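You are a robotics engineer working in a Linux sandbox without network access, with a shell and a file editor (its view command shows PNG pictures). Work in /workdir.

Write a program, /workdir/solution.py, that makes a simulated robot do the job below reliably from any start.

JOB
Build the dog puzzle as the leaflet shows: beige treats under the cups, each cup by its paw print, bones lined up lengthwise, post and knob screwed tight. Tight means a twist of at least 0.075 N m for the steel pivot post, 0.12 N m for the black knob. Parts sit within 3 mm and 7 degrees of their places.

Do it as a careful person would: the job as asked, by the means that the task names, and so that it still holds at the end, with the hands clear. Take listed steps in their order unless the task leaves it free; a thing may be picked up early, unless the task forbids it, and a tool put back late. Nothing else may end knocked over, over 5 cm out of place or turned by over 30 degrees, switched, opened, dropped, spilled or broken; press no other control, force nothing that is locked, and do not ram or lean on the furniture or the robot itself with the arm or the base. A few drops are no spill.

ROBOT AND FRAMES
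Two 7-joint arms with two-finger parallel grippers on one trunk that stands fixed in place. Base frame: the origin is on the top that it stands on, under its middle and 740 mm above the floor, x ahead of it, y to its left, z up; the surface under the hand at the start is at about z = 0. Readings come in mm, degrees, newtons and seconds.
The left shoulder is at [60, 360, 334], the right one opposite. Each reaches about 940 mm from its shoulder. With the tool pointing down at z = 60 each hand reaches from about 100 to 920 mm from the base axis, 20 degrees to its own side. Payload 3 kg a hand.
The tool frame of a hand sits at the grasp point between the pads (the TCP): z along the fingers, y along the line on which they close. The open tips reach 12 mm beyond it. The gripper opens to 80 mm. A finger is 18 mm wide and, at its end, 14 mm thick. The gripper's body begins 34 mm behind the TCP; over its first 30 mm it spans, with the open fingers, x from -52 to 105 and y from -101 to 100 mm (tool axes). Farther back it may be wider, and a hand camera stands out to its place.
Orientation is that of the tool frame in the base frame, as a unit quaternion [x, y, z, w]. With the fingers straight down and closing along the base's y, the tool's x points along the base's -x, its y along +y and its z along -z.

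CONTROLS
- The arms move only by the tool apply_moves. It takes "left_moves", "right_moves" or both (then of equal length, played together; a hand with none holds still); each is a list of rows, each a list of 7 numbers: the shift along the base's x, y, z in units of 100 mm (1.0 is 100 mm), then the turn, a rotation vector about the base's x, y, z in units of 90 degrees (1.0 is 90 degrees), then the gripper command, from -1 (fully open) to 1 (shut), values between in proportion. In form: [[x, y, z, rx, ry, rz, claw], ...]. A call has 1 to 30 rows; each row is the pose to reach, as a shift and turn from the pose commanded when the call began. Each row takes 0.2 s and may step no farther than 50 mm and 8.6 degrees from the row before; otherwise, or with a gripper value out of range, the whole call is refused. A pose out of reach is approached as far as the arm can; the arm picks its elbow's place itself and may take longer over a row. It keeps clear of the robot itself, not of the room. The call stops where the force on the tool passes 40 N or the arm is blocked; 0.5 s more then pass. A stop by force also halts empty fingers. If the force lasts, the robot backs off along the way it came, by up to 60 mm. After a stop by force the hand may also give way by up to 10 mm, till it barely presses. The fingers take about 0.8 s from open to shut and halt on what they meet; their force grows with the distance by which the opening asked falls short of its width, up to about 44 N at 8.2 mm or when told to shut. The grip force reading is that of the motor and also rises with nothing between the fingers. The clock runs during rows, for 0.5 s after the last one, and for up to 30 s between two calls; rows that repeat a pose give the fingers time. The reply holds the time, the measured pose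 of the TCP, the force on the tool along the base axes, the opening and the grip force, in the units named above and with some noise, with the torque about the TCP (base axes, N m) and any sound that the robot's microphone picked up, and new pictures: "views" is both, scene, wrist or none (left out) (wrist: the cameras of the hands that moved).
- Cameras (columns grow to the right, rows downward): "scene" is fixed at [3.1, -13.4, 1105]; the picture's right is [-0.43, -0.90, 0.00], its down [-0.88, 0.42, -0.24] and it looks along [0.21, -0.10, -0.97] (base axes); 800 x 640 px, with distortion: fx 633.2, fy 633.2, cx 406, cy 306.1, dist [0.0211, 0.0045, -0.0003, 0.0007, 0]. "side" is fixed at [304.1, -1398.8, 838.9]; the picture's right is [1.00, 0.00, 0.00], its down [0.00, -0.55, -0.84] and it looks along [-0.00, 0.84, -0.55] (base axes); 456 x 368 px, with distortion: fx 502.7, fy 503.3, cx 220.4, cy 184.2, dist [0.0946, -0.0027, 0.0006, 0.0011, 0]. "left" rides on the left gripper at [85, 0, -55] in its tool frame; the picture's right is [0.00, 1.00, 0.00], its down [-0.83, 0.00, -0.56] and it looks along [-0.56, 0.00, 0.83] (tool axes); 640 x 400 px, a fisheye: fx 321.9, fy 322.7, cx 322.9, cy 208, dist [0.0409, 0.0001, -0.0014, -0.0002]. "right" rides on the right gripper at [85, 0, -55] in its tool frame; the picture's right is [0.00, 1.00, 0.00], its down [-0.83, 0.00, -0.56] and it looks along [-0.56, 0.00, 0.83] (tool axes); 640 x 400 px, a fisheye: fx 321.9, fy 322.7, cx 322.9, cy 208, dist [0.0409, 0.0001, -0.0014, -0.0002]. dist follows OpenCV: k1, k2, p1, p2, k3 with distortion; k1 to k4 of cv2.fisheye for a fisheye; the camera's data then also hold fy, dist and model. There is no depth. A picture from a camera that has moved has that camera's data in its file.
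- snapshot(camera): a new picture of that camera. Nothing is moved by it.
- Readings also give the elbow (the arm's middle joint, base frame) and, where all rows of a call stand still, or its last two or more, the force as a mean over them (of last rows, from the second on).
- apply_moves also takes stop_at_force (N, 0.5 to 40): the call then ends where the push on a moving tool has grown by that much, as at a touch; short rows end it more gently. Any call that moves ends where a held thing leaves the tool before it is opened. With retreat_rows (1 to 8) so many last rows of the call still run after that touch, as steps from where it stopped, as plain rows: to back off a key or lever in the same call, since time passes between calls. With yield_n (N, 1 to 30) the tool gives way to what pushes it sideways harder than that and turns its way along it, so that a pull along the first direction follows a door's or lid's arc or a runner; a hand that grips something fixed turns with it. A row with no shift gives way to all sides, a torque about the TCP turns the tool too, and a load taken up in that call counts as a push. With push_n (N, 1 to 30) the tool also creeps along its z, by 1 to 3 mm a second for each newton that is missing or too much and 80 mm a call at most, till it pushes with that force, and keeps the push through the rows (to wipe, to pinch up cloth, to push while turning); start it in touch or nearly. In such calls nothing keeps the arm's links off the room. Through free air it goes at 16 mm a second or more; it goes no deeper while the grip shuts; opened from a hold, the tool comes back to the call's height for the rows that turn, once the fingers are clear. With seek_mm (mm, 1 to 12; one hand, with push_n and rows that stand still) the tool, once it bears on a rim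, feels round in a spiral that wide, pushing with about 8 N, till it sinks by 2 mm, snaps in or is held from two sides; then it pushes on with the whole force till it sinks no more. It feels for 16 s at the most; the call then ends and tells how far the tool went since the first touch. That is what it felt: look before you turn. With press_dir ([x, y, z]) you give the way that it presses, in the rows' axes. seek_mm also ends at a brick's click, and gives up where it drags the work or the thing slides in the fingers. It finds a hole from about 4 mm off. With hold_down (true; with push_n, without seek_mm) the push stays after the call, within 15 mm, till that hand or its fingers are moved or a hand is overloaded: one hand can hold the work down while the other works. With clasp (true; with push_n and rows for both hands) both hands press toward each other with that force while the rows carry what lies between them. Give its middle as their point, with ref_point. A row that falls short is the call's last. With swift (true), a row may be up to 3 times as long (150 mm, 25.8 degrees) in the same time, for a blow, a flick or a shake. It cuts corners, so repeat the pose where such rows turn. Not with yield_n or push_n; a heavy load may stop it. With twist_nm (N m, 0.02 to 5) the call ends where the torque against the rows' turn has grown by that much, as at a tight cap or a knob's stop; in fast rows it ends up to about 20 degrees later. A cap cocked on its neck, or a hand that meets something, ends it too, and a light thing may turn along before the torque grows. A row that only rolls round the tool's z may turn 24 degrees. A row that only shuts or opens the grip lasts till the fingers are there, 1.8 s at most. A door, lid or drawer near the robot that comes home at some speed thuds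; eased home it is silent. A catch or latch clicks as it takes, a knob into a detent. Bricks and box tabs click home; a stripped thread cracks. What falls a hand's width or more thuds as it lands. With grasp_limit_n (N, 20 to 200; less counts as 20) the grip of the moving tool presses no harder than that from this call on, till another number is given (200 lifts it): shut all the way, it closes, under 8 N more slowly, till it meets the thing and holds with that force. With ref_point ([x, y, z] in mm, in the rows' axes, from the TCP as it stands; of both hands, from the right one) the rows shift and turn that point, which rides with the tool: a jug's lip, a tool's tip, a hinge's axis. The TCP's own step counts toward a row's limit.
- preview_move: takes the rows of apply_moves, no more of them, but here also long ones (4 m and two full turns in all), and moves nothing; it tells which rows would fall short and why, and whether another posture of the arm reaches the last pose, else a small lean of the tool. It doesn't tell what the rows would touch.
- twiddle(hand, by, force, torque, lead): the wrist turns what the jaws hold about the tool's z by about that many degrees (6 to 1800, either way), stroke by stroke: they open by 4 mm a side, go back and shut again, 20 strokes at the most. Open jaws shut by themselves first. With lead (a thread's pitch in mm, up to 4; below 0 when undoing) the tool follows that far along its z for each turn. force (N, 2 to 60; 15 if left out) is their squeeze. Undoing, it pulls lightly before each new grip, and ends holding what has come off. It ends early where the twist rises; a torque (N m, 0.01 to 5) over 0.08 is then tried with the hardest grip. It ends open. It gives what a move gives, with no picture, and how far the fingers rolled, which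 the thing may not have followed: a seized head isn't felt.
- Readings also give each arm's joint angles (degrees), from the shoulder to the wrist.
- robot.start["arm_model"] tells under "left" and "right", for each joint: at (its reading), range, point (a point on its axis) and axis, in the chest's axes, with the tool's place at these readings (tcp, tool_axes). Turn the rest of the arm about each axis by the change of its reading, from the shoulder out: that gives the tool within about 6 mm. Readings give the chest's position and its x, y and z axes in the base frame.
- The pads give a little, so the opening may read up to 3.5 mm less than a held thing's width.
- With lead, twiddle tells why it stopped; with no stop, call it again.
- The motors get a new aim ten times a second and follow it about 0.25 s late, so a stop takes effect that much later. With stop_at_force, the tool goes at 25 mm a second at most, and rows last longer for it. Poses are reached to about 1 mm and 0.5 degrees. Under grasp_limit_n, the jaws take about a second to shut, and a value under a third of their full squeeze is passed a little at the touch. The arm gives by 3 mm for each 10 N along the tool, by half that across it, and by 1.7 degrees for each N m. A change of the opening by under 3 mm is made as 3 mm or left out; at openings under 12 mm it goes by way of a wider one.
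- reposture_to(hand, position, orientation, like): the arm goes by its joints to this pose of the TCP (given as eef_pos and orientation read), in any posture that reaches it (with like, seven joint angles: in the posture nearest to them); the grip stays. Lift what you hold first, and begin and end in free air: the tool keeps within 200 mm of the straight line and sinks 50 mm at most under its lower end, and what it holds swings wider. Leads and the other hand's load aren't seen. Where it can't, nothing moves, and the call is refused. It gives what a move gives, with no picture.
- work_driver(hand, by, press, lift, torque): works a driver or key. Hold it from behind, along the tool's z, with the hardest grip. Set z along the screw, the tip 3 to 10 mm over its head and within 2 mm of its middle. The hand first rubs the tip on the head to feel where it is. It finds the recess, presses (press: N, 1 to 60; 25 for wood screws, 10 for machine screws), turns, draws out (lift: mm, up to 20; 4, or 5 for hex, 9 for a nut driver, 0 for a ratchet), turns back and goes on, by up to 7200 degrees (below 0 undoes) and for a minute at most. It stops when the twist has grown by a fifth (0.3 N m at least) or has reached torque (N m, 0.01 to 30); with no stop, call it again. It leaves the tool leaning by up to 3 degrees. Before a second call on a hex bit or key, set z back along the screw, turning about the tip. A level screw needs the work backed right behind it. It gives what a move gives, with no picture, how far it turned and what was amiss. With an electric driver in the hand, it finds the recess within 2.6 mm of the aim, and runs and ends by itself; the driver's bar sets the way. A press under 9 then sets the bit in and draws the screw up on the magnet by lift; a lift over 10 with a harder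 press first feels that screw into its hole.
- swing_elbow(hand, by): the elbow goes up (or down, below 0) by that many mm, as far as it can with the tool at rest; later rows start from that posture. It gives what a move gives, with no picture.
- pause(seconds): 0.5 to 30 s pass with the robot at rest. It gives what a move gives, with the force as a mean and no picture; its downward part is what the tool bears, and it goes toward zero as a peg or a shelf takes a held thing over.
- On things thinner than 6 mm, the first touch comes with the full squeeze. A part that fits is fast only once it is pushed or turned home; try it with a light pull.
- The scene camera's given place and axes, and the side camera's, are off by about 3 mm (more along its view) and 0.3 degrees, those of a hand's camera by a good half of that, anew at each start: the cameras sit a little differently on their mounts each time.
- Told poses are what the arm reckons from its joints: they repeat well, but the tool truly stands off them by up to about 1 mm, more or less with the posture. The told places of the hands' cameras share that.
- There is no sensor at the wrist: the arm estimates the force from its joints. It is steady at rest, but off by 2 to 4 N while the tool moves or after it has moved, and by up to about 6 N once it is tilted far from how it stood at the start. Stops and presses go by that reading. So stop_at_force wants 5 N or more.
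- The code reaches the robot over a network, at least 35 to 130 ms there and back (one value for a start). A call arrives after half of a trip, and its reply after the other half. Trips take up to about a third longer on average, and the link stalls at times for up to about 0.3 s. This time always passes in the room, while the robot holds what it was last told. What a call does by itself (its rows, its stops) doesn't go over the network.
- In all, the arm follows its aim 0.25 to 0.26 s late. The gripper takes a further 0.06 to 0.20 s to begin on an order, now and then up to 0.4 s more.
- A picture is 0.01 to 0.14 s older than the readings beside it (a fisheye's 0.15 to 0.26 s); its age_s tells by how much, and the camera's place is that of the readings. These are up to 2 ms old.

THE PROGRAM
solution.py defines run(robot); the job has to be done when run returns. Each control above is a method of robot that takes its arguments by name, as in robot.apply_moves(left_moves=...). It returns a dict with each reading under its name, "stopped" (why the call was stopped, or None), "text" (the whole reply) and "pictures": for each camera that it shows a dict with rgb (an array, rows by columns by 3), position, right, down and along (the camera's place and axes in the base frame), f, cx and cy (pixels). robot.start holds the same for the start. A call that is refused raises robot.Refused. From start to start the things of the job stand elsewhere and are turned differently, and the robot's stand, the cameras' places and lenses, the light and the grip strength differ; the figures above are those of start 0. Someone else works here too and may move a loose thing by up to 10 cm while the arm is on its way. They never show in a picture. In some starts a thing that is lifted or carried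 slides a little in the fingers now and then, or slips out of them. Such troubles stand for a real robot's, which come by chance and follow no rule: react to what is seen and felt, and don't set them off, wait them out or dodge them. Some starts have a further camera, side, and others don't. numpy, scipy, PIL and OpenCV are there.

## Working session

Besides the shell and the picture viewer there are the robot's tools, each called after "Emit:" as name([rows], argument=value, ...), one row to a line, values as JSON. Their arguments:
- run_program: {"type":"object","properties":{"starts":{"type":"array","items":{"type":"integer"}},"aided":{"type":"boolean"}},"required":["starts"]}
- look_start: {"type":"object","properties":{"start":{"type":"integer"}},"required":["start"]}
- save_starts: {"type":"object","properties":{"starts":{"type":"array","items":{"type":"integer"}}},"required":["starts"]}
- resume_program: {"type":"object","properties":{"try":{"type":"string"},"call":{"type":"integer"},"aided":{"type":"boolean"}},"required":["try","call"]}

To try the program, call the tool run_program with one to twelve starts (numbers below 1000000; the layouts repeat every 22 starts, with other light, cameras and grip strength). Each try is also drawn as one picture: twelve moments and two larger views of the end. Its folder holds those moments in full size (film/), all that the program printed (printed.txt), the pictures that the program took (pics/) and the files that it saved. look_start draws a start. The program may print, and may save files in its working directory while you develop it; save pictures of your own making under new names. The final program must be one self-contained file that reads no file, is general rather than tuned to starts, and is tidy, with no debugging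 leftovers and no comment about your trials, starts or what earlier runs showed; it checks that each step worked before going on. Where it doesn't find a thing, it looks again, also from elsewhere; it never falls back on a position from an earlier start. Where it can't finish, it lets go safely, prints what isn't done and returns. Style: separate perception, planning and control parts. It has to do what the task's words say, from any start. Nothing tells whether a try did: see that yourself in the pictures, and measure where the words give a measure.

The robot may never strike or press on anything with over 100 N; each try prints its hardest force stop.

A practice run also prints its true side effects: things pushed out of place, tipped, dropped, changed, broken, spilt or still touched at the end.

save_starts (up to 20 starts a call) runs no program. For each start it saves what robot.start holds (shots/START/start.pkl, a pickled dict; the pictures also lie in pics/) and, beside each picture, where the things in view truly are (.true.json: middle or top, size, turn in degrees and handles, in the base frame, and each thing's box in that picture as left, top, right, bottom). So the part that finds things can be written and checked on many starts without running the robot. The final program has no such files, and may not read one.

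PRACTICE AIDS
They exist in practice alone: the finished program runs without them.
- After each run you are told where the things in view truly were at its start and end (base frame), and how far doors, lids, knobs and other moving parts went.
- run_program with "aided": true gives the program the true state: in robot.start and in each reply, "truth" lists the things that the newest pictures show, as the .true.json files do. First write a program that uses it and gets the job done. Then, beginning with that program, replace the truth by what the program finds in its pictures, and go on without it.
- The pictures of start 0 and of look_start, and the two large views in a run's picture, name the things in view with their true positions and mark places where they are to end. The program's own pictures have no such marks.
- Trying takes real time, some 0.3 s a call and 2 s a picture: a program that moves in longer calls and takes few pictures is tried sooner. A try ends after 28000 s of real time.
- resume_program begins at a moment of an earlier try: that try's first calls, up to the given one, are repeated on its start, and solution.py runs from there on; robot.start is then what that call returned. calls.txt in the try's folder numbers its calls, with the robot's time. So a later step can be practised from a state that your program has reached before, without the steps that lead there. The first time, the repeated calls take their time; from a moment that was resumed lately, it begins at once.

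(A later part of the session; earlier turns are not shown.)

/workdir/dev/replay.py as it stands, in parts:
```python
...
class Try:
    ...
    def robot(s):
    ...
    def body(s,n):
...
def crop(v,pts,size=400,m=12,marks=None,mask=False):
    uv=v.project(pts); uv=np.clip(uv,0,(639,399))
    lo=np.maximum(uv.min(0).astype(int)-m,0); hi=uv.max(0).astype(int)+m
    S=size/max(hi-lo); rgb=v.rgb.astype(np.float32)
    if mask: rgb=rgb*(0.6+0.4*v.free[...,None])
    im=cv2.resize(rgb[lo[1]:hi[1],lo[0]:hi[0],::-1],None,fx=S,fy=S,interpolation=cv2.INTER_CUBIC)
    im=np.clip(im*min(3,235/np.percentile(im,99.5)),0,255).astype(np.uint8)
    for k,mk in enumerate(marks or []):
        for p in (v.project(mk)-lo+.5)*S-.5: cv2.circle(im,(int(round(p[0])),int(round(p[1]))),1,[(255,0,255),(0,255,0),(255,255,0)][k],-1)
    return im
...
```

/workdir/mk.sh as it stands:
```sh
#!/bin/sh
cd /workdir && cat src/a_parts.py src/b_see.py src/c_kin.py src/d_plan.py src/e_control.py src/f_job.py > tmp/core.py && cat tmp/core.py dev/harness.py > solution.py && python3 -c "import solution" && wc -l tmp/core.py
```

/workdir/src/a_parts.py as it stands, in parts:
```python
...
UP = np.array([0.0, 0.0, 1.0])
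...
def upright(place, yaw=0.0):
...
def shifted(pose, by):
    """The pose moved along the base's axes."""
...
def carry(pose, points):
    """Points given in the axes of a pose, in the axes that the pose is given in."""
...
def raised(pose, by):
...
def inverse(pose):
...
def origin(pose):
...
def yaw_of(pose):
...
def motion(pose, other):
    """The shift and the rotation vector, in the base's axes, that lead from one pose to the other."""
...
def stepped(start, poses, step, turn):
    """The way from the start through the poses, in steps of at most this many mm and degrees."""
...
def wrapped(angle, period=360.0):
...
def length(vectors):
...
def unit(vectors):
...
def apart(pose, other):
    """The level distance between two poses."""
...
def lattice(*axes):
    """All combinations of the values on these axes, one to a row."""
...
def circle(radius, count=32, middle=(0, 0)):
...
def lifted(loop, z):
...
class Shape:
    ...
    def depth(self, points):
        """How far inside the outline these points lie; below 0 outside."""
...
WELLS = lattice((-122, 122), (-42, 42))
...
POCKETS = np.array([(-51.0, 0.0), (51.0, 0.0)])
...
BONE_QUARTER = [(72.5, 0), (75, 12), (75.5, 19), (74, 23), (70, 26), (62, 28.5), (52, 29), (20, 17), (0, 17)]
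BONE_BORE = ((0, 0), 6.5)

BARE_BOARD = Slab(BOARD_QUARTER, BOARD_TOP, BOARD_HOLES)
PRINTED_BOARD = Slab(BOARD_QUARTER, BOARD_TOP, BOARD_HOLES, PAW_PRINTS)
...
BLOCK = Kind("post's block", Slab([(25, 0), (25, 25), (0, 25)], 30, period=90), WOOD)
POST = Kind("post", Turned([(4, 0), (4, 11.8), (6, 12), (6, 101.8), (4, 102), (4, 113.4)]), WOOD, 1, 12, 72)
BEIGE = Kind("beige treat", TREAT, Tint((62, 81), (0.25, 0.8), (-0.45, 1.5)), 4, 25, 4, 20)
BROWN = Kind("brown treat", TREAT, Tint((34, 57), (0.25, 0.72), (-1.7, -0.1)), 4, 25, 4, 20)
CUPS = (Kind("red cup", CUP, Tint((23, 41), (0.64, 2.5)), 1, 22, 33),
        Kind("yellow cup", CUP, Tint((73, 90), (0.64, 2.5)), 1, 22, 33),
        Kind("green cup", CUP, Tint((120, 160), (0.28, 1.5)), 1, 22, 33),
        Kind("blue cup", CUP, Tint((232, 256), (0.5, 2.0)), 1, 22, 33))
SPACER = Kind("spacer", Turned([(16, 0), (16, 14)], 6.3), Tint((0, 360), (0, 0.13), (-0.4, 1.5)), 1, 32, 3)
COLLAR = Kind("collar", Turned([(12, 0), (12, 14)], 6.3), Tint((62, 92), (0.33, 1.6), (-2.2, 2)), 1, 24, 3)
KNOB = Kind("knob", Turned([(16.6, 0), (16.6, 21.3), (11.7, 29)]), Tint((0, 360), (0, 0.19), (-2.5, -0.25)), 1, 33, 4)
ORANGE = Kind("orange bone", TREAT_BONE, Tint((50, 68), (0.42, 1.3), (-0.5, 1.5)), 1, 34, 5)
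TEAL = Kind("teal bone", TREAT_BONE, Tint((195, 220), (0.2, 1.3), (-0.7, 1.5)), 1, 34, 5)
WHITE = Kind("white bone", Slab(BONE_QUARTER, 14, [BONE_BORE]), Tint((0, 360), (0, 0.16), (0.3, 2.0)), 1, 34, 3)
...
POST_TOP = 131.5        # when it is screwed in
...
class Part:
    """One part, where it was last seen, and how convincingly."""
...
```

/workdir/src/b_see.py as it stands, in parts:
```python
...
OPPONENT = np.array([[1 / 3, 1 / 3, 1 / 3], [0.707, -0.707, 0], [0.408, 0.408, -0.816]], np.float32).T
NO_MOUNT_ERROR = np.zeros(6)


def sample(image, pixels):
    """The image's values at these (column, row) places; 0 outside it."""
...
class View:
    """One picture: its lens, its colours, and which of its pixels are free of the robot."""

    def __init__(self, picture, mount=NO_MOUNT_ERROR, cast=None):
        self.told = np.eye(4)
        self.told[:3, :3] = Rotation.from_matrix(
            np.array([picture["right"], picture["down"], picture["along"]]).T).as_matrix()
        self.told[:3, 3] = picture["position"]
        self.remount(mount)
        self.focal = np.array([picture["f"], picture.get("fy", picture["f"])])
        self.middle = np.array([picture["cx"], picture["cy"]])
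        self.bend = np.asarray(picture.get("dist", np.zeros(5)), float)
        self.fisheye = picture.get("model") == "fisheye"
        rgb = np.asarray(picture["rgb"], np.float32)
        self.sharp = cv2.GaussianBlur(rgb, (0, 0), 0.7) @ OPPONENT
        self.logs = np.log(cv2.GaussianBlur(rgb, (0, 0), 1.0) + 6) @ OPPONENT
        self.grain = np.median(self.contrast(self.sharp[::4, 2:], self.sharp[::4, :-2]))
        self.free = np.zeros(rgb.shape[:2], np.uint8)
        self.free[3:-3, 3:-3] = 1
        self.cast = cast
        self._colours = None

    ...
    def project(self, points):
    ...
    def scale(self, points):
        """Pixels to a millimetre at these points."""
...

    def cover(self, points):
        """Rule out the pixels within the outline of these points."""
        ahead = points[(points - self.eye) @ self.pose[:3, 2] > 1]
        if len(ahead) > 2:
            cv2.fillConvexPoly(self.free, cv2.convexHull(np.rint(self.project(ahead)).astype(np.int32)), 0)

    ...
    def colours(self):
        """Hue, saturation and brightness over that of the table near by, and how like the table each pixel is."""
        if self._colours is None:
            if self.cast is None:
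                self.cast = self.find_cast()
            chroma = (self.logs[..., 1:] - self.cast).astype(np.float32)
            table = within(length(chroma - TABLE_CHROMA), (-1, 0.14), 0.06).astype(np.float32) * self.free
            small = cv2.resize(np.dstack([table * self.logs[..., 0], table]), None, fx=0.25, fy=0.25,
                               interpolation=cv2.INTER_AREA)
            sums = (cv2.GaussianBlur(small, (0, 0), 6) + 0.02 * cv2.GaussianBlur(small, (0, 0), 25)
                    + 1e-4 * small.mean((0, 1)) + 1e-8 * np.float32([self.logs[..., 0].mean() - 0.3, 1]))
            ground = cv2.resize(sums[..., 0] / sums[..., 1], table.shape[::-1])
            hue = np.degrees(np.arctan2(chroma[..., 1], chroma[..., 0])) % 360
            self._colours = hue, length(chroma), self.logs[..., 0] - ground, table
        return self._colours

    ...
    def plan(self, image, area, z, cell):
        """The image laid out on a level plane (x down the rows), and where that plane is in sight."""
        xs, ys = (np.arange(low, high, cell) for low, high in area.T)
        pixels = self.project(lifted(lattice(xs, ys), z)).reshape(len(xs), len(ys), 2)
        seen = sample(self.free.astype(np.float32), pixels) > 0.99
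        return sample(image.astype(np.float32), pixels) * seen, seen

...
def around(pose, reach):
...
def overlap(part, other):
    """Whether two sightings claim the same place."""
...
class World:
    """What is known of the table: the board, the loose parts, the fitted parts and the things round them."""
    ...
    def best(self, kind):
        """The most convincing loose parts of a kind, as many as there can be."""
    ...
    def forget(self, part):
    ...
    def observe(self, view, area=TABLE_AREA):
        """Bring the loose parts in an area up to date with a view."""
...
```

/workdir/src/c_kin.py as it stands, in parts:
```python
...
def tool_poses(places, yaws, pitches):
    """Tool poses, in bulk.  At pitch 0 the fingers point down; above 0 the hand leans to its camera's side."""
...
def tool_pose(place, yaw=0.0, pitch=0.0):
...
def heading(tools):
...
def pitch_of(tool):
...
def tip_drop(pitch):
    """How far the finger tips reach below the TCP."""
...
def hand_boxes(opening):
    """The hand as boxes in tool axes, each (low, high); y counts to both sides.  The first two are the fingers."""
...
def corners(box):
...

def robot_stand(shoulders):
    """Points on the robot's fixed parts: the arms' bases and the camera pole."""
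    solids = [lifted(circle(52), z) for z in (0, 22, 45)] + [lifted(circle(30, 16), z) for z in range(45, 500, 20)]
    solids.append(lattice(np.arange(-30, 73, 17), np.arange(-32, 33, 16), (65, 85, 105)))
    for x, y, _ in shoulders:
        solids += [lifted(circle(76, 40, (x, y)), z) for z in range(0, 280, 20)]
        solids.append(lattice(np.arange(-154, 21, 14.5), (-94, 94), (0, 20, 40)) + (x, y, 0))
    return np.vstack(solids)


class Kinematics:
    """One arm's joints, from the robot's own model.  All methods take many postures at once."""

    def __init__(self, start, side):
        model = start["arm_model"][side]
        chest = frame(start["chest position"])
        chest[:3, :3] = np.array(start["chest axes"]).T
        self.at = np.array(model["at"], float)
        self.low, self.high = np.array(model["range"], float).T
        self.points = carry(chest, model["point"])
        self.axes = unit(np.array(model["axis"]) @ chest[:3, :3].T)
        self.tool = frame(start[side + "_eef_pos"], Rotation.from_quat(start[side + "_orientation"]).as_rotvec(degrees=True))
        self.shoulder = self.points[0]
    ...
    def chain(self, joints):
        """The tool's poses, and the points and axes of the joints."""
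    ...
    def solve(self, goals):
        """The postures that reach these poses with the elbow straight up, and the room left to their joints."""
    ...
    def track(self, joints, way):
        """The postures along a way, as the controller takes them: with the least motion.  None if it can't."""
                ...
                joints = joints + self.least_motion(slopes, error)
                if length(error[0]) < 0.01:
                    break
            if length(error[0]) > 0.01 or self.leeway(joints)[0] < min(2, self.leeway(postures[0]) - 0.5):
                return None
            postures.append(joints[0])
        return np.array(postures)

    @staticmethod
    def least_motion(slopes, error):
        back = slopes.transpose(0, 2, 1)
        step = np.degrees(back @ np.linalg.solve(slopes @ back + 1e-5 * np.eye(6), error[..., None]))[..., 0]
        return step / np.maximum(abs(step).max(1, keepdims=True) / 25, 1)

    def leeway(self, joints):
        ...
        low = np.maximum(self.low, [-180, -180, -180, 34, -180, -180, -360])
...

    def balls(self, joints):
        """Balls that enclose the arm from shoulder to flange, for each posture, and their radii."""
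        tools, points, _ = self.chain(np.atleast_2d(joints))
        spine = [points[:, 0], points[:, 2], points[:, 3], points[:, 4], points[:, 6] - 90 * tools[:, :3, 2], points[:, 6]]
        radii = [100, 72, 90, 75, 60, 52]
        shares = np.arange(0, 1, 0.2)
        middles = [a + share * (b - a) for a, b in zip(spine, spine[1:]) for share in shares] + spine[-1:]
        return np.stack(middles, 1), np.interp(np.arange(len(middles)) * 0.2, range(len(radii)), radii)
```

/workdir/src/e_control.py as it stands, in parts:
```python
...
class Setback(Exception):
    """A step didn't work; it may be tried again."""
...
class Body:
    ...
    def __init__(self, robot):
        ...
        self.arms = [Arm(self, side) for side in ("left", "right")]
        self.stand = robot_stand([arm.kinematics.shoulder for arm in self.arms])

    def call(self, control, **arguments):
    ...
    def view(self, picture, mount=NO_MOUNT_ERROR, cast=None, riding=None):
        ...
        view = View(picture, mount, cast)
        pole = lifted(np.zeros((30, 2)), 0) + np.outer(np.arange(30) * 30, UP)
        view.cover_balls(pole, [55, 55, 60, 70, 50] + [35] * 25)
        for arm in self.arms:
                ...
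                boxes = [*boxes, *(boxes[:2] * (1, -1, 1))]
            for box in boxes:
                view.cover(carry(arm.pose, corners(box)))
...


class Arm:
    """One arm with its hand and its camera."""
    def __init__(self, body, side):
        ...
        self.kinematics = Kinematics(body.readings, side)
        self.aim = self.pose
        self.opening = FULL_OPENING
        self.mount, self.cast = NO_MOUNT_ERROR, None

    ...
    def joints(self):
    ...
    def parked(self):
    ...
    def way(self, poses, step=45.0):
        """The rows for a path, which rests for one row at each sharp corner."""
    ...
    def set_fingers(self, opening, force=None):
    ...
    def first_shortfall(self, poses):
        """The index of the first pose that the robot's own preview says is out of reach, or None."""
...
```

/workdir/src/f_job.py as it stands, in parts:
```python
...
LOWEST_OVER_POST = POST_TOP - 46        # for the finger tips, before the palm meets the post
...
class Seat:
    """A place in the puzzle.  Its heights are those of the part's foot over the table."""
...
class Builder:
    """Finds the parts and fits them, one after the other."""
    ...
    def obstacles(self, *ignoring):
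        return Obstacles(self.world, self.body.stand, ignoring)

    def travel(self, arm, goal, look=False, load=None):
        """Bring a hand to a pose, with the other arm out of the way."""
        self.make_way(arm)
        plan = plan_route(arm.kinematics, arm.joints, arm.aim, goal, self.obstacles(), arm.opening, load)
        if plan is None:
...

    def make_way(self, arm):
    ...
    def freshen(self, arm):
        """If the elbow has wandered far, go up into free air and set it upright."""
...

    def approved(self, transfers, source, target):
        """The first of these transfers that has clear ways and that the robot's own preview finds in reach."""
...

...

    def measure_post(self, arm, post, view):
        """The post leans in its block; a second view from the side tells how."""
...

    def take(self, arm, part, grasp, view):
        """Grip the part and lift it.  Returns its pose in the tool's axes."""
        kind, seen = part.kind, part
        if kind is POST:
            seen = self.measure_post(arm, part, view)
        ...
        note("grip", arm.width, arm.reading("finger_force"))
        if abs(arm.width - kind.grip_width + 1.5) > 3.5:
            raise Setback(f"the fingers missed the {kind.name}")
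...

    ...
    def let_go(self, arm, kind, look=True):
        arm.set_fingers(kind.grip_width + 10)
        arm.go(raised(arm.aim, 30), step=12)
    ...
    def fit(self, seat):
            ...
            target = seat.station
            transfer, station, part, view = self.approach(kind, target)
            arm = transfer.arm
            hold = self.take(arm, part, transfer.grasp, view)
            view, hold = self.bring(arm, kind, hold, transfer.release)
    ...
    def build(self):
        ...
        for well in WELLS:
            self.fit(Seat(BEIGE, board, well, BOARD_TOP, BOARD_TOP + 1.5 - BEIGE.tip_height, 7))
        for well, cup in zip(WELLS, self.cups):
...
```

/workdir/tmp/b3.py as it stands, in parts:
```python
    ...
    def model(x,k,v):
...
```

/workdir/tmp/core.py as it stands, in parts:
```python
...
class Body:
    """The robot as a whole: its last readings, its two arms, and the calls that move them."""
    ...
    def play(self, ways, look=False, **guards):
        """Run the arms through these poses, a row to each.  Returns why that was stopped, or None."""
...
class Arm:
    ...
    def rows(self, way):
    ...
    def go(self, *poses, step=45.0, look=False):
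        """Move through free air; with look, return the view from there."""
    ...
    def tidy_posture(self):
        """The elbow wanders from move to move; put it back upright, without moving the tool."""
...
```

```bash
cd /workdir && git init -q 2>/dev/null; printf 'runs/\nshots/\ntmp/\nstart*/\n__pycache__/\n' > .gitignore; git add -A >/dev/null 2>&1; git commit -qm "first pipeline" 2>&1 | tail -1
python3 - <<'E'
import re
p='src/b_see.py'; s=open(p).read()
s=s.replace('''NO_MOUNT_ERROR = np.zeros(6)
''','''NO_MOUNT_ERROR = np.zeros(6)
FAR = 3000.0
''')
s=s.replace('''"""One picture: its lens, its colours, and which of its pixels are free of the robot."""''','''"""One picture: its lens, its colours, and how far each pixel sees before a known thing is in the way."""''')
s=s.replace('''        self.free = np.zeros(rgb.shape[:2], np.uint8)
        self.free[3:-3, 3:-3] = 1
''','''        self.clear = np.zeros(rgb.shape[:2], np.float32)
        self.clear[3:-3, 3:-3] = FAR
''')
a=s.index('    def cover(self, points):'); b=s.index('    @staticmethod\n    def contrast')
s=s[:a]+'''    def screen(self, outline, distance):
        mask = cv2.fillConvexPoly(np.zeros(self.clear.shape, np.uint8), cv2.convexHull(np.rint(outline).astype(np.int32)), 1)
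        np.minimum(self.clear, distance, out=self.clear, where=mask > 0)

    def cover(self, points):
        """Rule out what lies behind the solid that these points span."""
        ahead = points[(points - self.eye) @ self.pose[:3, 2] > 1]
        if len(ahead) > 2:
            self.screen(self.project(ahead), length(ahead - self.eye).min() - 15)

    def cover_balls(self, middles, radii):
        for middle, radius in zip(middles, radii):
            if (middle - self.eye) @ self.pose[:3, 2] > radius:
                self.screen(circle(1.1 * radius * self.scale(middle) + 2, 16, self.project(middle)),
                            length(middle - self.eye) - radius)

    def without(self, solids):
        """This view with what lies behind these solids ruled out."""
        view = copy.copy(self)
        view.clear = self.clear.copy()
        for points in solids:
            view.cover(points)
        return view

    def shows(self, points):
        return sample(self.clear, np.rint(self.project(points))) > length(points - self.eye)

'''+s[b:]
s=s.replace("0.06).astype(np.float32) * self.free","0.06).astype(np.float32) * (self.clear == FAR)")
s=s.replace('''        pixels = self.project(lifted(lattice(xs, ys), z)).reshape(len(xs), len(ys), 2)
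        seen = sample(self.free.astype(np.float32), pixels) > 0.99
        return sample(image.astype(np.float32), pixels) * seen, seen''','''        points = lifted(lattice(xs, ys), z).reshape(len(xs), len(ys), 3)
        seen = self.shows(points)
        return sample(image.astype(np.float32), self.project(points)) * seen, seen''')
open(p,'w').write(s)

p='src/c_kin.py'; s=open(p).read()
a=s.index('    def balls(self, joints):')
s=s[:a]+'''    def balls(self, joints):
        """The middles of balls that enclose the arm and its hand, for each posture, and the balls' radii."""
        tools, points, axes = self.chain(np.atleast_2d(joints))
        shoulder, upper, elbow, wrist, flange = (points[:, k] for k in (0, 2, 3, 4, 6))
        across, along, tcp = tools[:, :3, 1], tools[:, :3, 2], origin(tools)
        bulge = -np.sign(self.shoulder[1]) * axes[:, 5]
        forearm = wrist - 380 * axes[:, 4] * np.sign(((wrist - elbow) * axes[:, 4]).sum(1, keepdims=True))
        links = [(shoulder - 75 * axes[:, 1], shoulder + 75 * axes[:, 1], 3, 59),
                 (shoulder + (upper - shoulder) / 4, upper, 5, 62),
                 (elbow - 56 * axes[:, 3], elbow + 56 * axes[:, 3], 3, 60),
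                 (forearm, wrist, 6, 62),
                 (0.6 * wrist + 0.4 * forearm + 60 * bulge, wrist + 80 * bulge, 3, 50),
                 (flange - 140 * along, flange - 20 * along, 3, 56),
                 (tcp - 70 * along - 68 * across, tcp - 70 * along + 68 * across, 4, 40),
                 (tcp - 64 * along + 85 * tools[:, :3, 0], tcp - 20 * along, 2, 36)]
        middles = np.concatenate([np.linspace(a, b, count, axis=1) for a, b, count, _ in links], 1)
        return middles, np.concatenate([[radius] * count for _, _, count, radius in links])
'''
s=s.replace('''class Kinematics:
    """One arm's joints, from the robot's own model.  All methods take many postures at once."""
''','''class Kinematics:
    """One arm's joints, from the robot's own model.  All methods take many postures at once."""

    UPPER_ARM, LOWER_ARM, WRIST, HAND = slice(0, 8), slice(8, 23), slice(20, 29), slice(23, 29)     # among the balls
''')
s=s.replace('''def robot_stand(shoulders):''','''def box_gaps(points, boxes):
    """How far points in tool axes lie outside each of these boxes of the hand; below 0 inside."""
    boxes, points = boxes.astype(np.float32), points.astype(np.float32)
    points[:, 1] = abs(points[:, 1])
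    beyond = abs(points[:, None] - boxes.mean(1)) - (boxes[:, 1] - boxes[:, 0]) / 2
    return length(np.maximum(beyond, 0)) + np.minimum(beyond.max(-1), 0)


def stand_balls(shoulders):
    """The camera pole and the arms' bases as balls: their middles and radii."""
    pole = [(0, 0, z, 56 if z < 130 else 34) for z in range(10, 1000, 40)]
    bases = [(x, y, z, 72) for x, y, _ in shoulders for z in range(30, 280, 40)]
    balls = np.array(pole + bases, float)
    return balls[:, :3], balls[:, 3]


def robot_stand(shoulders):''')
open(p,'w').write(s)
E
cat > src/d_plan.py <<'E'


PITCHES = (0, -8, 8, -16, 16, -24, 23, -31, -38, -45)
YAWS = np.arange(0, 360, 15.0)
HOVER = 75.0            # of the hand over its work, when it looks
WALL_GAP = 80.0         # the arms stay within this of the table's left edge
PARKED = {"left": tool_pose((400, 330, 600)), "right": tool_pose((400, -330, 600))}


class Obstacles:
    """What a hand and its arm must keep clear of while the other arm is parked."""

    def __init__(self, world, arms, ignoring=()):
        parts = [part for part in world.parts() if not any(
            part.kind is other.kind and apart(part.pose, other.pose) < 15 for other in ignoring)]
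        shoulders = [arm.kinematics.shoulder for arm in arms]
        self.points = np.vstack([robot_stand(shoulders), world.leaflet, *(part.skin for part in parts)])
        self.stand = stand_balls(shoulders)
        self.leaflet = world.leaflet[::5], np.zeros(len(world.leaflet[::5]))
        self.parked = {arm: other.kinematics.balls(other.parked_posture) for arm, other in zip(arms, arms[::-1])}
        self.wall = world.left_edge + WALL_GAP

    def room(self, tools, opening, load=None):
        """The least gap round the hand, and round a load (points in tool axes), at each of these poses.

        What lies lower than the finger tips doesn't count against the fingers.
        """
        boxes = hand_boxes(opening)
        spread = np.vstack([corners(box) for box in boxes[2:]])
        if load is not None:
            boxes = np.vstack([boxes, [[load.min(0), load.max(0)]]])
        gaps = []
        for tool in tools:
            near = self.points[abs(self.points - carry(tool, (0, 0, -70))).max(1) < 175]
            gap = box_gaps((near - origin(tool)) @ tool[:3, :3], boxes)
            gap[near[:, 2] < tool[2, 3] - tip_drop(pitch_of(tool)) - 0.5, :2] = np.inf
            outer = carry(tool, spread)
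            gaps.append(min(gap.min(initial=60), outer[:, 2].min(), self.wall - outer[:, 1].max()))
        return np.array(gaps)

    def arm_room(self, arm, postures):
        """For each posture, the least gap between the arm and the room, the other arm or itself."""
        def gap(link, others, other_radii):
            distances = length(middles[:, link, None] - np.expand_dims(others, -3))
            return (distances - radii[link, None] - other_radii).min((1, 2), initial=100)

        middles, radii = arm.kinematics.balls(postures)
        links = Kinematics
        return np.min([(np.minimum(self.wall - middles[..., 1], middles[..., 2] - 55) - radii)[:, links.LOWER_ARM].min(1) ,
                       gap(links.LOWER_ARM, *self.leaflet), gap(links.LOWER_ARM, *self.stand),
                       gap(slice(None), *self.parked[arm]),
                       gap(links.WRIST, middles[:, links.UPPER_ARM], radii[links.UPPER_ARM])], 0)


def shortage(value, wanted, least):
    """A cost that grows from 0 at the wanted value to 10 at the least one, and forbids what is below."""
    return np.where(value < least, np.inf, 10 * np.clip((wanted - value) / (wanted - least), 0, 1) ** 2)


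@dataclass(frozen=True)
class Grip:
    """How the hand holds a part: its lean, how far along the part, and the width between the pads."""
    pitch: float
    offset: float
    width: float


def list_grips(kind, anywhere=False):
    """The grips for a kind of part.  A bone that is only shifted on the table may be taken by an end."""
    spans = [(0, kind.grip_width)] + [(offset, LOBE_WIDTH) for offset in (-LOBE, LOBE) if anywhere and kind.shape.period]
    return [Grip(pitch, *span) for pitch in PITCHES for span in spans]


@dataclass
class Station:
    """Where a part is to be taken or set down, told by the part's pose there."""
    kind: Kind
    pose: np.ndarray
    gap: float = 7.0        # between the part and each open finger

    def opening(self, grip):
        return grip.width + 2 * self.gap

    def tools(self, grip):
        """The poses in which the tool can hold the part here."""
        yaws = yaw_of(self.pose) + np.array([0.0, 180.0]) if self.kind.shape.period else YAWS
        places = carry(self.pose, self.kind.tip_height * UP) + tip_drop(grip.pitch) * UP
        along = np.stack([np.cos(np.radians(yaws)), np.sin(np.radians(yaws)), 0 * yaws], 1)
        return tool_poses(places + grip.offset * along, yaws, grip.pitch)

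    def options(self, arm, grip, obstacles):
        """The tool poses that the arm can take here: (cost, pose, posture above it), the cheapest first."""
        tools = self.tools(grip)
        load = carry(inverse(tools[0]) @ self.pose, self.kind.shape.skin)
        if box_gaps(load, hand_boxes(grip.width)[2:]).min() < 3:
            return []
        postures, leeway = arm.kinematics.solve(np.vstack([tools, raised(tools, HOVER)]))
        costs = np.maximum(shortage(leeway, 15, 3), shortage(obstacles.arm_room(arm, postures), 40, 8)).reshape(2, -1).max(0)
        reachable = np.flatnonzero(costs < np.inf)
        costs[reachable] += 2 * shortage(obstacles.room(tools[reachable], self.opening(grip)), 18, 3)
        return [(costs[k], tools[k], postures[len(tools) + k]) for k in np.argsort(costs) if costs[k] < np.inf]


@dataclass
class Transfer:
    """A way for one arm to bring a part from one station to another."""
    cost: float
    arm: "Arm"
    grip: Grip
    grasp: np.ndarray
    release: np.ndarray


def list_transfers(arms, source, target, obstacles, grips):
    """Yields the transfers between two stations that reach and obstacles allow, the cheapest first."""
    lean_cost = 0.8 if target.kind in (POST, KNOB) else 0.25
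    choices = [(lean_cost * abs(grip.pitch) + abs(grip.offset) / 10 + 2 * arm.parked, arm, grip) for arm in arms for grip in grips]
    waiting = []
    for base, arm, grip in sorted(choices, key=lambda choice: choice[0]):
        while waiting and waiting[0].cost <= base:
            yield waiting.pop(0)
        picks = source.options(arm, grip, obstacles)
        places = target.options(arm, grip, obstacles) if picks else []
        for pick_cost, grasp, posture in picks if places else []:
            ends = [Transfer(base + pick_cost + place_cost + (abs(posture[6] - arm.joints[6]) + abs(end[6] - posture[6])) / 80,
                             arm, grip, grasp, release) for place_cost, release, end in places]
            waiting += sorted(ends, key=lambda transfer: transfer.cost)[::3 if len(ends) > 4 else 1][:3]
        waiting.sort(key=lambda transfer: transfer.cost)
    yield from waiting


def plan_route(arm, joints, start, goal, obstacles, opening, load=None):
    """A way up, across and down from one pose to another: its poses, and the posture at its end.  None if none is clear."""
    kinematics = arm.kinematics
    first = np.r_[origin(start), heading(start), pitch_of(start)]
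    last = np.r_[origin(goal), first[3] + wrapped(heading(goal) - first[3]), pitch_of(goal)]
    ends = kinematics.solve(goal[None])[0][0]
    wrist_sign = np.sign(kinematics.chain(joints[None])[2][0, 6, 2])
    swing = ((ends[0] - joints[0] - joints[2]) * kinematics.axes[0, 2] + (ends[6] - joints[6]) * wrist_sign)
    last[3] += 360 * np.round((swing - (last[3] - first[3])) / 360)
    lower, upper = sorted((first[2], last[2]))
    arm_gap = min(5, obstacles.arm_room(arm, joints)[0] - 1)
    for extra, detour in itertools.product((0, 40, 90, 160, 240), (0, 70, 150)):
        height = max(min(upper, max(lower, 260)) + extra, lower)
        tops = [np.r_[end[:2], max(height, end[2]), end[3:]] for end in (first, last)]
        hub = np.array([370, np.clip((first[1] + last[1]) / 2, -150, 150)])
        vias = [top + np.r_[unit(hub - top[:2]) * min(detour, length(hub - top[:2])), 0, 0, 0] for top in tops]
        count = int(abs(last[3] - first[3]) / 45) + 2
        marks = np.array([tops[0], *np.linspace(*vias, count), tops[1]])
        across = list(tool_poses(marks[:, :3], marks[:, 3], marks[:, 4]))
        gaps = obstacles.room([across[0], *stepped(across[0], across, 25, 15)], opening, load)
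        if gaps.min() < min(22, obstacles.room(np.array([raised(across[0], 60), raised(across[-1], 60)]), opening).min() - 1):
            continue
        route = pruned(start, [*across, goal])
        postures = kinematics.track(joints, stepped(start, route, 30, 10))
        if postures is not None and obstacles.arm_room(arm, postures).min() > arm_gap:
            return route, postures[-1]
    return None


def pruned(start, poses):
    """The poses without those that hardly differ from the one before; the last one stays."""
    kept = [start]
    for pose in poses[:-1]:
        if max(map(length, motion(kept[-1], pose))) > 3 and max(map(length, motion(pose, poses[-1]))) > 3:
            kept.append(pose)
    return kept[1:] + poses[-1:]


def staging_stations(kind, source, world, arms, obstacles):
    """Free places on the table where one arm can set a part down for either arm to take up, the handiest first."""
    spots = lattice(np.arange(170, 520, 25), origin(world.board.pose)[1] + np.arange(-550, 451, 25))
    low = obstacles.points[obstacles.points[:, 2] < 110, :2]
    stations = []
    for yaw in (0, 45, 90, 135) if kind.shape.period else (0,):
        outline = carry(upright((0, 0, 0), yaw), lifted(kind.shape.outline[::6], 0))[:, :2]
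        for spot in spots:
            near = low[abs(low - spot).max(1) < kind.shape.radius + 45]
            gap = length(near[:, None] - spot - np.vstack([outline, (0, 0)])).min(initial=45)
            if gap > 22 and BARE_BOARD.depth(carry(inverse(world.board.pose), [(*spot, 0)]))[0] < 0:
                strain = sum(((length(spot - arm.kinematics.shoulder[:2]) - 520) / 120) ** 2 for arm in arms)
                cost = strain + (45 - gap) / 5 + length(spot - origin(source.pose)[:2]) / 300
                stations.append((cost, Station(kind, upright((*spot, 0), yaw), 5.0)))
    return [station for _, station in sorted(stations, key=lambda pair: pair[0])]


E
cat > dev/t_plan.py <<'E'
"""Offline planning over the 22 layouts, from the true places (the untold parts are found in the scene picture or guessed)."""
import sys; sys.path.insert(0,'dev')
from replay import *
import json,time
KN={k.name.split()[0]:k for k in (BEIGE,BROWN,*CUPS,ORANGE,TEAL,WHITE)}
def layout(s):
    T={}
    for f in glob.glob(f'shots/{s}/pics/*.true.json'):
        for t in json.load(open(f))['things']: T[(t['name'],tuple(t['centre']))]=t
    parts=[]
    for (n,c),t in T.items():
        if 'board' in n: b=upright((c[0],c[1],0),t['yaw'])
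        else: parts.append(Part(KN[n.split()[0]],upright((c[0],c[1],0),t['yaw'])))
    return b,parts
def make(s):
    st=pickle.load(open(f'shots/{s}/start.pkl','rb'))
    class Rb: start=st; Refused=KeyError
    B=Builder(Rb); b,parts=layout(s); by=b[1,3]
    foot=np.array([(533,y) for y in np.arange(by-535,by-95,10)]); leaf=np.vstack([lifted(foot+(z*.53,0),z) for z in np.arange(0,275,15)])
    B.world=W=World(b,max(448,by+660),leaf)
    v=B.body.view(st['pictures']['scene']); W.observe(v)
    extra=[p for k in (BLOCK,SPACER,COLLAR,KNOB) for p in W.best(k) if not any(overlap(p,q) for q in parts)]
    W.loose=parts+extra
    r=dict(st)
    for a in B.arms:
        a.aim=PARKED[a.side]; r[a.side+'_joint angles']=a.parked_posture
    B.body.readings=r
    return B
if __name__=='__main__':
  for s in map(int,sys.argv[1:]):
    B=make(s); W=B.world; b=W.board; out=[]; t0=time.time()
    Arm.first_shortfall=lambda *a:None
    B.make_way=lambda a:None
    def note(*a): pass
    import replay; replay.note=note
    def over(kind,rest): return Seat(kind,b,(0,0),POST_TOP,max(rest,LOWEST_OVER_POST-kind.tip_height),rest)
    bo,bt=Part(ORANGE,raised(b.pose,44)),Part(TEAL,raised(b.pose,65))
    seats=[Seat(BEIGE,b,w,30,27.5,14.5) for w in WELLS]+[Seat(c,b,w,30,23,23) for c,w in zip((CUPS[0],CUPS[3],CUPS[1],CUPS[2]),WELLS)]+[Seat(POST,b,(0,0),30,21.8,18.1),over(SPACER,30),over(ORANGE,44)]+[Seat(BROWN,bo,p,64,61.5,47) for p in POCKETS]+[over(TEAL,65)]+[Seat(BROWN,bt,p,85,82.5,68) for p in POCKETS]+[over(WHITE,86),over(COLLAR,101),Seat(KNOB,b,(0,0),POST_TOP,123.5,120)]
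    for seat in seats:
        k=seat.kind; nm=k.name[:3]
        if not W.best(k): out.append(nm+':unseen')
        for it in range(3):
            if not W.best(k): break
            try: part,tr,stn=B.plan(W.best(k),seat.station)
            except Setback as e: out.append(f'{nm}:FAIL{origin(W.best(k)[0].pose)[:2].round()}'); break
            staged=stn.pose[2,3]<1
            if tr.cost>9 or staged or (k in(POST,KNOB) and tr.grip.pitch): out.append(f"{nm}:{tr.arm.side[0]}{tr.grip.pitch}{'L' if tr.grip.offset else ''}c{tr.cost:.0f}"+(f'->{origin(stn.pose)[:2].round()}' if staged else ''))
            W.forget(part); W.post_in_block&=k is not POST
            if not staged: break
            W.loose.append(Part(k,stn.pose))
        W.fitted.append(Part(k,seat.pose(seat.rest)))
    print(s,origin(b.pose)[:2],f'{time.time()-t0:.0f}s',*out,flush=True)
E
python3 - <<'E'
p='/workdir/src/a_parts.py'; s=open(p).read()
s=s.replace('''BONE_BORE = ((0, 0), 6.5)
''','''BONE_BORE = ((0, 0), 6.5)
LOBE, LOBE_WIDTH = 57.0, 58.0       # where a bone is widest
''')
open(p,'w').write(s)
p='/workdir/src/e_control.py'; s=open(p).read()
s=s.replace('''        self.stand = robot_stand([arm.kinematics.shoulder for arm in self.arms])
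''','')
a=s.index('        pole = lifted('); b=s.index('            for box in boxes:')
s=s[:a]+'''        view.cover_balls(*stand_balls([arm.kinematics.shoulder for arm in self.arms]))
        for arm in self.arms:
            (middles,), radii = arm.kinematics.balls(arm.joints)
            links = Kinematics.UPPER_ARM if arm is riding else slice(None)
            view.cover_balls(middles[links], radii[links])
            boxes = hand_boxes(arm.width)
            slices = [np.array([(-23, y, -50), (23, y + 34, -36)]) for y in np.arange(-102, 102, 34)]
            boxes = [*boxes[:2], *(boxes[:2] * (1, -1, 1)), *(slices if arm is riding else boxes[2:])]
'''+s[b:]
s=s.replace('''        self.aim = self.pose
        self.opening = FULL''','''        self.parked_posture = self.kinematics.solve(PARKED[side][None])[0][0]
        self.aim = self.pose
        self.opening = FULL''')
open(p,'w').write(s)

p='/workdir/src/f_job.py'; s=open(p).read()
s=s.replace("Obstacles(self.world, self.body.stand, ignoring)","Obstacles(self.world, self.arms, ignoring)")
s=s.replace("plan_route(arm.kinematics, ","plan_route(arm, ")
a=s.index('    def approved('); b=s.index('    def measure_post')
s=s[:a]+'''    def approved(self, source, target, grips, patience=30):
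        """The best transfer that has clear ways and that the robot's own preview finds in reach, or None."""
        around_part, with_part, rejected = self.obstacles(source), self.obstacles(), []
        for transfer in list_transfers(self.arms, source, target, around_part, grips):
            arm, grasp, release = transfer.arm, transfer.grasp, transfer.release
            if len(rejected) > patience:
                break
            if any(owner is arm and np.allclose(pose, end) for owner, pose in rejected for end in (grasp, release)):
                continue
            there = plan_route(arm, arm.joints, arm.aim, raised(grasp, HOVER), with_part, source.opening(transfer.grip))
            if there is None:
                note("no way there", arm.side, heading(grasp), pitch_of(grasp))
                rejected.append((arm, grasp))
                continue
            load = carry(inverse(grasp) @ source.pose, source.kind.shape.skin)
            on = plan_route(arm, there[1], raised(grasp, HOVER), raised(release, HOVER), around_part, transfer.grip.width, load)
            if on is None:
                note("no way on", arm.side, heading(grasp), pitch_of(grasp), heading(release))
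                rejected.append((None, release))
                continue
            self.make_way(arm)
            first_leg = [*there[0], grasp, raised(grasp, HOVER)]
            row = arm.first_shortfall([*first_leg, *on[0], release])
            if row is None:
                return transfer
            note("preview", arm.side, heading(grasp), pitch_of(grasp), heading(release), row, len(first_leg))
            rejected.append((arm, grasp if row < len(first_leg) else release))
        return None

    def plan(self, parts, target):
        """One of these parts, with its transfer to the target or, failing that, to a better place to take it from."""
        kind, grips = target.kind, list_grips(target.kind)
        parts = sorted(parts, key=lambda part: apart(part.pose, target.pose))
        for part in parts:
            transfer = self.approved(Station(kind, part.pose), target, grips)
            if transfer:
                return part, transfer, target
        for part in parts if kind is not POST else []:
            source, obstacles = Station(kind, part.pose), self.obstacles(part)
            picks = [grip for grip in list_grips(kind, True) if any(source.options(arm, grip, obstacles) for arm in self.arms)]
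            for station in staging_stations(kind, source, self.world, self.arms, obstacles)[:60:3] if picks else []:
                if any(list_transfers(self.arms, Station(kind, station.pose), target, obstacles, grips)):
                    transfer = self.approved(source, station, picks, 5)
                    if transfer:
                        return part, transfer, station
        raise Setback(f"no arm can take the {kind.name} where it lies")

    # --- Taking a part -------------------------------------------------------

    def find(self, kind):
        parts = self.world.best(kind)
        if not parts:
            raise Setback(f"no {kind.name} is in sight")
        return parts

    def approach(self, target):
        """Bring a hand over a part for this target, till a close look finds it where it was expected."""
        kind = target.kind
        for _ in range(6):
            for arm in self.arms:
                self.freshen(arm)
            expected, transfer, station = self.plan(self.find(kind), target)
            arm = transfer.arm
            note("plan", kind.name, origin(expected.pose), arm.side, transfer.cost, heading(transfer.grasp), transfer.grip,
                 heading(transfer.release), "direct" if station is target else origin(station.pose))
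            arm.opening = Station(kind, expected.pose).opening(transfer.grip)
            view = self.travel(arm, raised(transfer.grasp, HOVER), look=True)
            self.world.observe(view, around(expected.pose, 130))
            part = min(self.find(kind), key=lambda part: apart(part.pose, expected.pose))
            grasp = self.regrasp(transfer.grasp, expected.pose, part)
            note("seen", origin(part.pose), part.score, apart(part.pose, expected.pose))
            if apart(grasp, transfer.grasp) < 10 and self.obstacles(part).room([grasp], arm.opening)[0] > 2:
                transfer.grasp = grasp
                return transfer, station, part, view
        raise Setback(f"the {kind.name} doesn't stay put")

    @staticmethod
    def regrasp(grasp, old_pose, part):
        """The same grasp on the part where it is now."""
        turn = wrapped(yaw_of(part.pose) - yaw_of(old_pose), 180) if part.kind.shape.period else 0
        old, new = (carry(pose, (part.kind.tip_height + 12) * UP) * (1, 1, 0) for pose in (old_pose, part.pose))
        return upright(new, turn) @ shifted(grasp, -old)

'''+s[b:]
s=s.replace('''    def take(self, arm, part, grasp, view):
        """Grip the part and lift it.  Returns its pose in the tool's axes."""
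        kind, seen = part.kind, part
''','''    def take(self, transfer, part, view):
        """Grip the part and lift it.  Returns its pose in the tool's axes."""
        arm, grasp, kind, seen = transfer.arm, transfer.grasp, part.kind, part
''')
s=s.replace("abs(arm.width - kind.grip_width + 1.5)","abs(arm.width - transfer.grip.width + 1.5)")
s=s.replace("self.approach(kind, target)","self.approach(target)").replace("self.take(arm, part, transfer.grasp, view)","self.take(transfer, part, view)")
s=s.replace("arm.set_fingers(kind.grip_width + 10)","arm.set_fingers(arm.width + 11)")
s=s.replace("BEIGE.tip_height, 7))","BEIGE.tip_height, 14.5))")
open(p,'w').write(s)
p='/workdir/dev/replay.py'; s=open(p).read()
s=s.replace("v.free[...,None]","(v.clear==FAR)[...,None]")
open(p,'w').write(s)
E
./mk.sh && (python3 dev/t_plan.py $(seq 0 10) > tmp/p1.txt 2>&1 & python3 dev/t_plan.py $(seq 11 21) > tmp/p2.txt 2>&1; wait; cat tmp/p1.txt tmp/p2.txt)
```

```text
bash: line 63: git: command not found
1550 tmp/core.py
0 [ 318. -225.] 16s bei:r-8c11 bei:l-8c10 bei:FAIL[112.   7.] spa:l8c24 ora:r-31Lc31->[445.  50.] ora:l-16c25 bro:l0c9 tea:r-31c27 whi:r-31c27 col:unseen kno:r-8c20
1 [ 279. -220.] 20s bei:l-24c14 bei:l-24c19 blu:r-31c10 yel:l-31c11 spa:l-16c24 ora:FAIL[ 150. -521.] tea:r-31c29 whi:r-31c26 col:l0c10 kno:l8c30
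2 [ 279. -247.] 16s bei:l-31c28 blu:l-45c22 spa:l16c24 ora:r-31c34 bro:l0c9 bro:l0c9 tea:r-31c34 whi:r-31c31 col:l0c10 kno:r23c43
3 [ 300. -184.] 24s bei:l-24c18 bei:l-16c9 pos:l8c9 spa:unseen ora:r-31c26 bro:l-8c9 tea:r-24c26 whi:r-24c22 col:unseen kno:r-8c31
4 [257. 181.] 16s bei:r-24c17 bei:l-24c13 bei:FAIL[188. 377.] bei:FAIL[188. 377.] blu:l-31c12 gre:l-45c26 spa:r16c24 ora:r-16c24 bro:r-8c11 bro:r-24c20 tea:r-16c24 bro:r16c10 bro:l-31c32 whi:r-8c18 col:r0c10 kno:unseen
5 [ 260. -185.] 20s bei:l-16c15 bei:FAIL[117. -33.] blu:r-31c11 yel:l-24c10 spa:unseen ora:r-24Lc27->[ 470. -160.] ora:l-16c24 bro:l-8c10 tea:r-31c42 whi:r-31c25 col:l0c10 kno:r-16c25
6 [ 285. -228.] 9s bei:l-16c12 yel:l-16c9 spa:l-16c24 ora:FAIL[ 111. -509.] tea:r-31c33 whi:r-31c30 col:unseen
7 [ 286. -121.] 12s bei:r0c13 bei:l-24c13 bei:r-16c11 blu:r16c11 pos:unseen spa:r-16c24 ora:r-31Lc34->[445. -21.] ora:l-16c24 bro:r-8c10 bro:l-8c11 tea:r-24c26 whi:r-16c19 col:unseen kno:unseen
8 [ 261. -222.] 18s bei:l-24c19 bei:l-31c20 bei:FAIL[69. 73.] blu:r-38c15 yel:l-31c12 pos:unseen spa:l16c24 ora:r-31c33 bro:l-8c9 bro:l-8c9 tea:r-31c33 whi:r-8Lc20->[470. -47.] whi:l0c18 col:l0c10 kno:unseen
9 [284. 186.] 16s bei:l-31c28 bei:r-31c22 bei:l-24c16 bei:FAIL[165. 387.] blu:l-31c11 gre:l-45c19 spa:r-16c24 ora:r16c36 bro:l-8c10 bro:r-24c19 tea:r-16c24 bro:l-31c28 whi:r-8c18 col:r0c11 kno:r0c13
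10 [305. -10.] 18s bei:r-24c17 blu:l-45c22 spa:r-16c26 ora:l-24c27 tea:l-16c25 whi:l0c18 col:l0c10 kno:l0c19
11 [ 298. -208.] 99s bei:r-8c10 bei:l-31c25 bei:FAIL[43. 71.] spa:FAIL[ 142. -235.] ora:FAIL[ 189. -471.] tea:r-31c27 whi:r-24c24 col:l0c10 kno:r-16c24
12 [305. 190.] 12s bei:r-31c26 bei:l-24c14 bei:l-31c38 bei:FAIL[177. 327.] red:l-38c14 spa:r-16c25 ora:r-31c27 bro:r-16c14 bro:l-16c10 tea:r-16c24 bro:r16c11 whi:r8c30 col:l-16c17
13 [ 322. -186.] 30s bei:l-24c18 bei:l-31c28 pos:l8c9 spa:l-16c24 ora:r-24Lc27->[ 495. -111.] ora:l-16c24 tea:r-24c25 whi:r-16c20 col:l-31c25 kno:unseen
14 [ 321. -222.] 40s bei:r-16c9 bei:r23c45 pos:l8c9 spa:l0c31 ora:r-31Lc32->[445.  78.] ora:l-16c24 bro:l-8c9 tea:r-31c27 whi:r-24c35 col:l0c10 kno:r-16c22
15 [ 324. -133.] 20s bei:l-24c13 blu:r-38c13 spa:l-31c44 ora:r-24Lc41->[295. 117.] ora:l-16c25 tea:l8c37 bro:r-8c13 whi:r-16c19 col:l0c11
16 [ 264. -210.] 18s bei:l-8c11 bei:l-31c41 bei:l-16c13 red:l-31c11 blu:l-45c25 spa:l-24c25 ora:FAIL[ 122. -500.] bro:l0c10 tea:r-31c28 whi:r-31c25 col:l16c23 kno:r-24c30
17 [ 294. -219.] 22s bei:l-31c29 bei:r-31c31 yel:l-24c11 spa:l-16c24 ora:r-24Lc41->[470. -94.] ora:l16c33 tea:r-31c28 whi:r-24c25 col:unseen kno:r16c26
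18 [277.  81.] 19s bei:r-31c29 bei:FAIL[200. 409.] red:l-38c13 blu:l-31c12 pos:unseen spa:unseen ora:l-16c24 bro:r-24c15 tea:r-16c24 whi:l-8c17 col:unseen kno:unseen
19 [ 286. -190.] 13s bei:l-24c15 bei:l-16c9 yel:l-24c10 pos:unseen spa:unseen ora:FAIL[ 200. -478.] tea:r-31c27 whi:r-24c23 col:unseen kno:r-16c22
20 [323. -21.] 149s bei:FAIL[114. 224.] bei:FAIL[114. 224.] spa:l-16c24 ora:l-16Lc19->[495.  29.] ora:r-16c24 bro:l0c11 tea:l-16c24 whi:l0c17 col:r-16c15 kno:r0c10
21 [ 303. -211.] 11s bei:l-31c31 bei:l-8c9 yel:l-24c10 spa:r-24c25 ora:FAIL[ 132. -530.] bro:l-8c9 tea:r-31c27 whi:r-24c22 col:l0c10 kno:r-16c21
```

```bash
cd /workdir && cat > dev/e9.py <<'E'
def run(robot):
    import pickle
    body=Body(robot); arms=body.arms
    body.play({arm: arm.way([shifted(arm.aim, (-20, 0, max(0, 420 - arm.aim[2, 3])))]) for arm in arms})
    body.play({arm: arm.way([tool_pose((400, s*230, 420))]) for arm,s in zip(arms,(1,-1))})
    body.play({arm: arm.way([PARKED[arm.side]]) for arm in arms})
    for a in arms: a.tidy_posture()
    rng=np.random.default_rng(1); out=[]
    class W: leaflet=np.zeros((0,3)); left_edge=5000; parts=staticmethod(lambda:[])
    ob=Obstacles(W,arms)
    for a,sg in zip(arms,(1,-1)):
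        a.go(tool_pose((430,sg*150,300),-90*sg)); a.tidy_posture()
        n=0
        while n<450:
            mode=rng.integers(3)
            c=[(60,360*sg),(60,-360*sg),(0,0)][mode]; r=rng.uniform(*[(130,280),(120,250),(70,170)][mode]); an=rng.uniform(-1.7,1.7)
            p=np.array([c[0]+r*np.cos(an),c[1]+r*np.sin(an),rng.choice([18,45,90])])
            g=tool_pose(p,rng.uniform(0,360),rng.choice(PITCHES))
            q,lee=a.kinematics.solve(np.array([g,raised(g,HOVER)]))
            if lee.min()<1: continue
            ar=ob.arm_room(a,q).min(); rm=ob.room([g],40)[0]
            if ar>35 or ar<-60 or rm<-8: continue
            top=raised(g,HOVER)
            first=np.r_[origin(a.aim),heading(a.aim),0]; 
            ends=q[1]; ws=np.sign(a.kinematics.chain(a.joints[None])[2][0,6,2])
            swing=((ends[0]-a.joints[0]-a.joints[2])*a.kinematics.axes[0,2]+(ends[6]-a.joints[6])*ws)
            h=first[3]+wrapped(heading(g)-first[3]); h+=360*np.round((swing-(h-first[3]))/360)
            hub=np.array([400,np.clip(p[1],-150,150)]); v=p[:2]+unit(hub-p[:2])*130
            marks=np.linspace(first,np.r_[v,200,h,pitch_of(g)],5)[1:]
            route=list(tool_poses(marks[:,:3],marks[:,3],marks[:,4]))+[top,g]
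            ps=a.kinematics.track(a.joints,stepped(a.aim,route,30,10))
            try: t=robot._r.preview_move(**{a.side+'_moves':a.rows(route)})['text']
            except robot.Refused as e: t='REF '+str(e)
            out.append(dict(side=a.side,mode=mode,g=g,q=q,ps=ps,text=t,other=arms[sg>0].joints)); n+=1
        a.go(tool_pose((400,sg*250,500),0),PARKED[a.side]); a.tidy_posture()
    pickle.dump(out,open('pv.pkl','wb'))
E
cat tmp/core.py dev/e9.py dev/harness.py > solution.py
```

```text
(no output)
```

Emit:
run_program(starts=[10], aided=true)

```text
start 10: the program ran to its end; ended at 103 s after 907 calls; force stops 0; side effects: none; picture: runs/012_start10/film.png
truly, at the start (base frame, mm): puzzle board middle [305.0, -10.0, 15.0], turned -90.0 degrees; beige dog treat middle [201.0, 206.0, 8.0], turned -42.0 degrees; red hiding cup middle [332.0, 444.0, 26.0], turned -38.0 degrees; beige dog treat middle [215.0, 321.0, 8.0], turned 99.0 degrees; blue hiding cup middle [88.0, 210.0, 26.0], turned 8.0 degrees; beige dog treat middle [325.0, 244.0, 8.0], turned -16.0 degrees; yellow hiding cup middle [588.0, 141.0, 26.0], turned -73.0 degrees; beige dog treat middle [302.0, 360.0, 8.0], turned -121.0 degrees; green hiding cup middle [402.0, 318.0, 26.0], turned -161.0 degrees; orange treat bone middle [192.0, -226.0, 11.0], turned -175.0 degrees; brown dog treat middle [403.0, 208.0, 8.0], turned 80.0 degrees; brown dog treat middle [330.0, 292.0, 8.0], turned 160.0 degrees; teal treat bone middle [281.0, -347.0, 11.0], turned 166.0 degrees; brown dog treat middle [501.0, 189.0, 8.0], turned 121.0 degrees; brown dog treat middle [576.0, 216.0, 8.0], turned 162.0 degrees; white cover bone middle [440.0, -314.0, 8.0], turned -106.0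 degrees
truly, at the end (base frame, mm): puzzle board middle [305.0, -10.0, 15.0], turned -90.0 degrees; beige dog treat middle [201.0, 206.0, 8.0], turned -42.0 degrees; red hiding cup middle [332.0, 444.0, 26.0], turned -38.0 degrees; beige dog treat middle [215.0, 321.0, 8.0], turned 99.0 degrees; blue hiding cup middle [88.0, 210.0, 26.0], turned 8.0 degrees; beige dog treat middle [325.0, 244.0, 8.0], turned -16.0 degrees; yellow hiding cup middle [588.0, 141.0, 26.0], turned -73.0 degrees; beige dog treat middle [302.0, 360.0, 8.0], turned -121.0 degrees; green hiding cup middle [402.0, 318.0, 26.0], turned -161.0 degrees; orange treat bone middle [192.0, -226.0, 11.0], turned -175.0 degrees; brown dog treat middle [403.0, 208.0, 8.0], turned 80.0 degrees; brown dog treat middle [330.0, 292.0, 8.0], turned 160.0 degrees; teal treat bone middle [281.0, -347.0, 11.0], turned 166.0 degrees; brown dog treat middle [501.0, 189.0, 8.0], turned 121.0 degrees; brown dog treat middle [576.0, 216.0, 8.0], turned 162.0 degrees; white cover bone middle [440.0, -314.0, 8.0], turned -106.0 degrees
```

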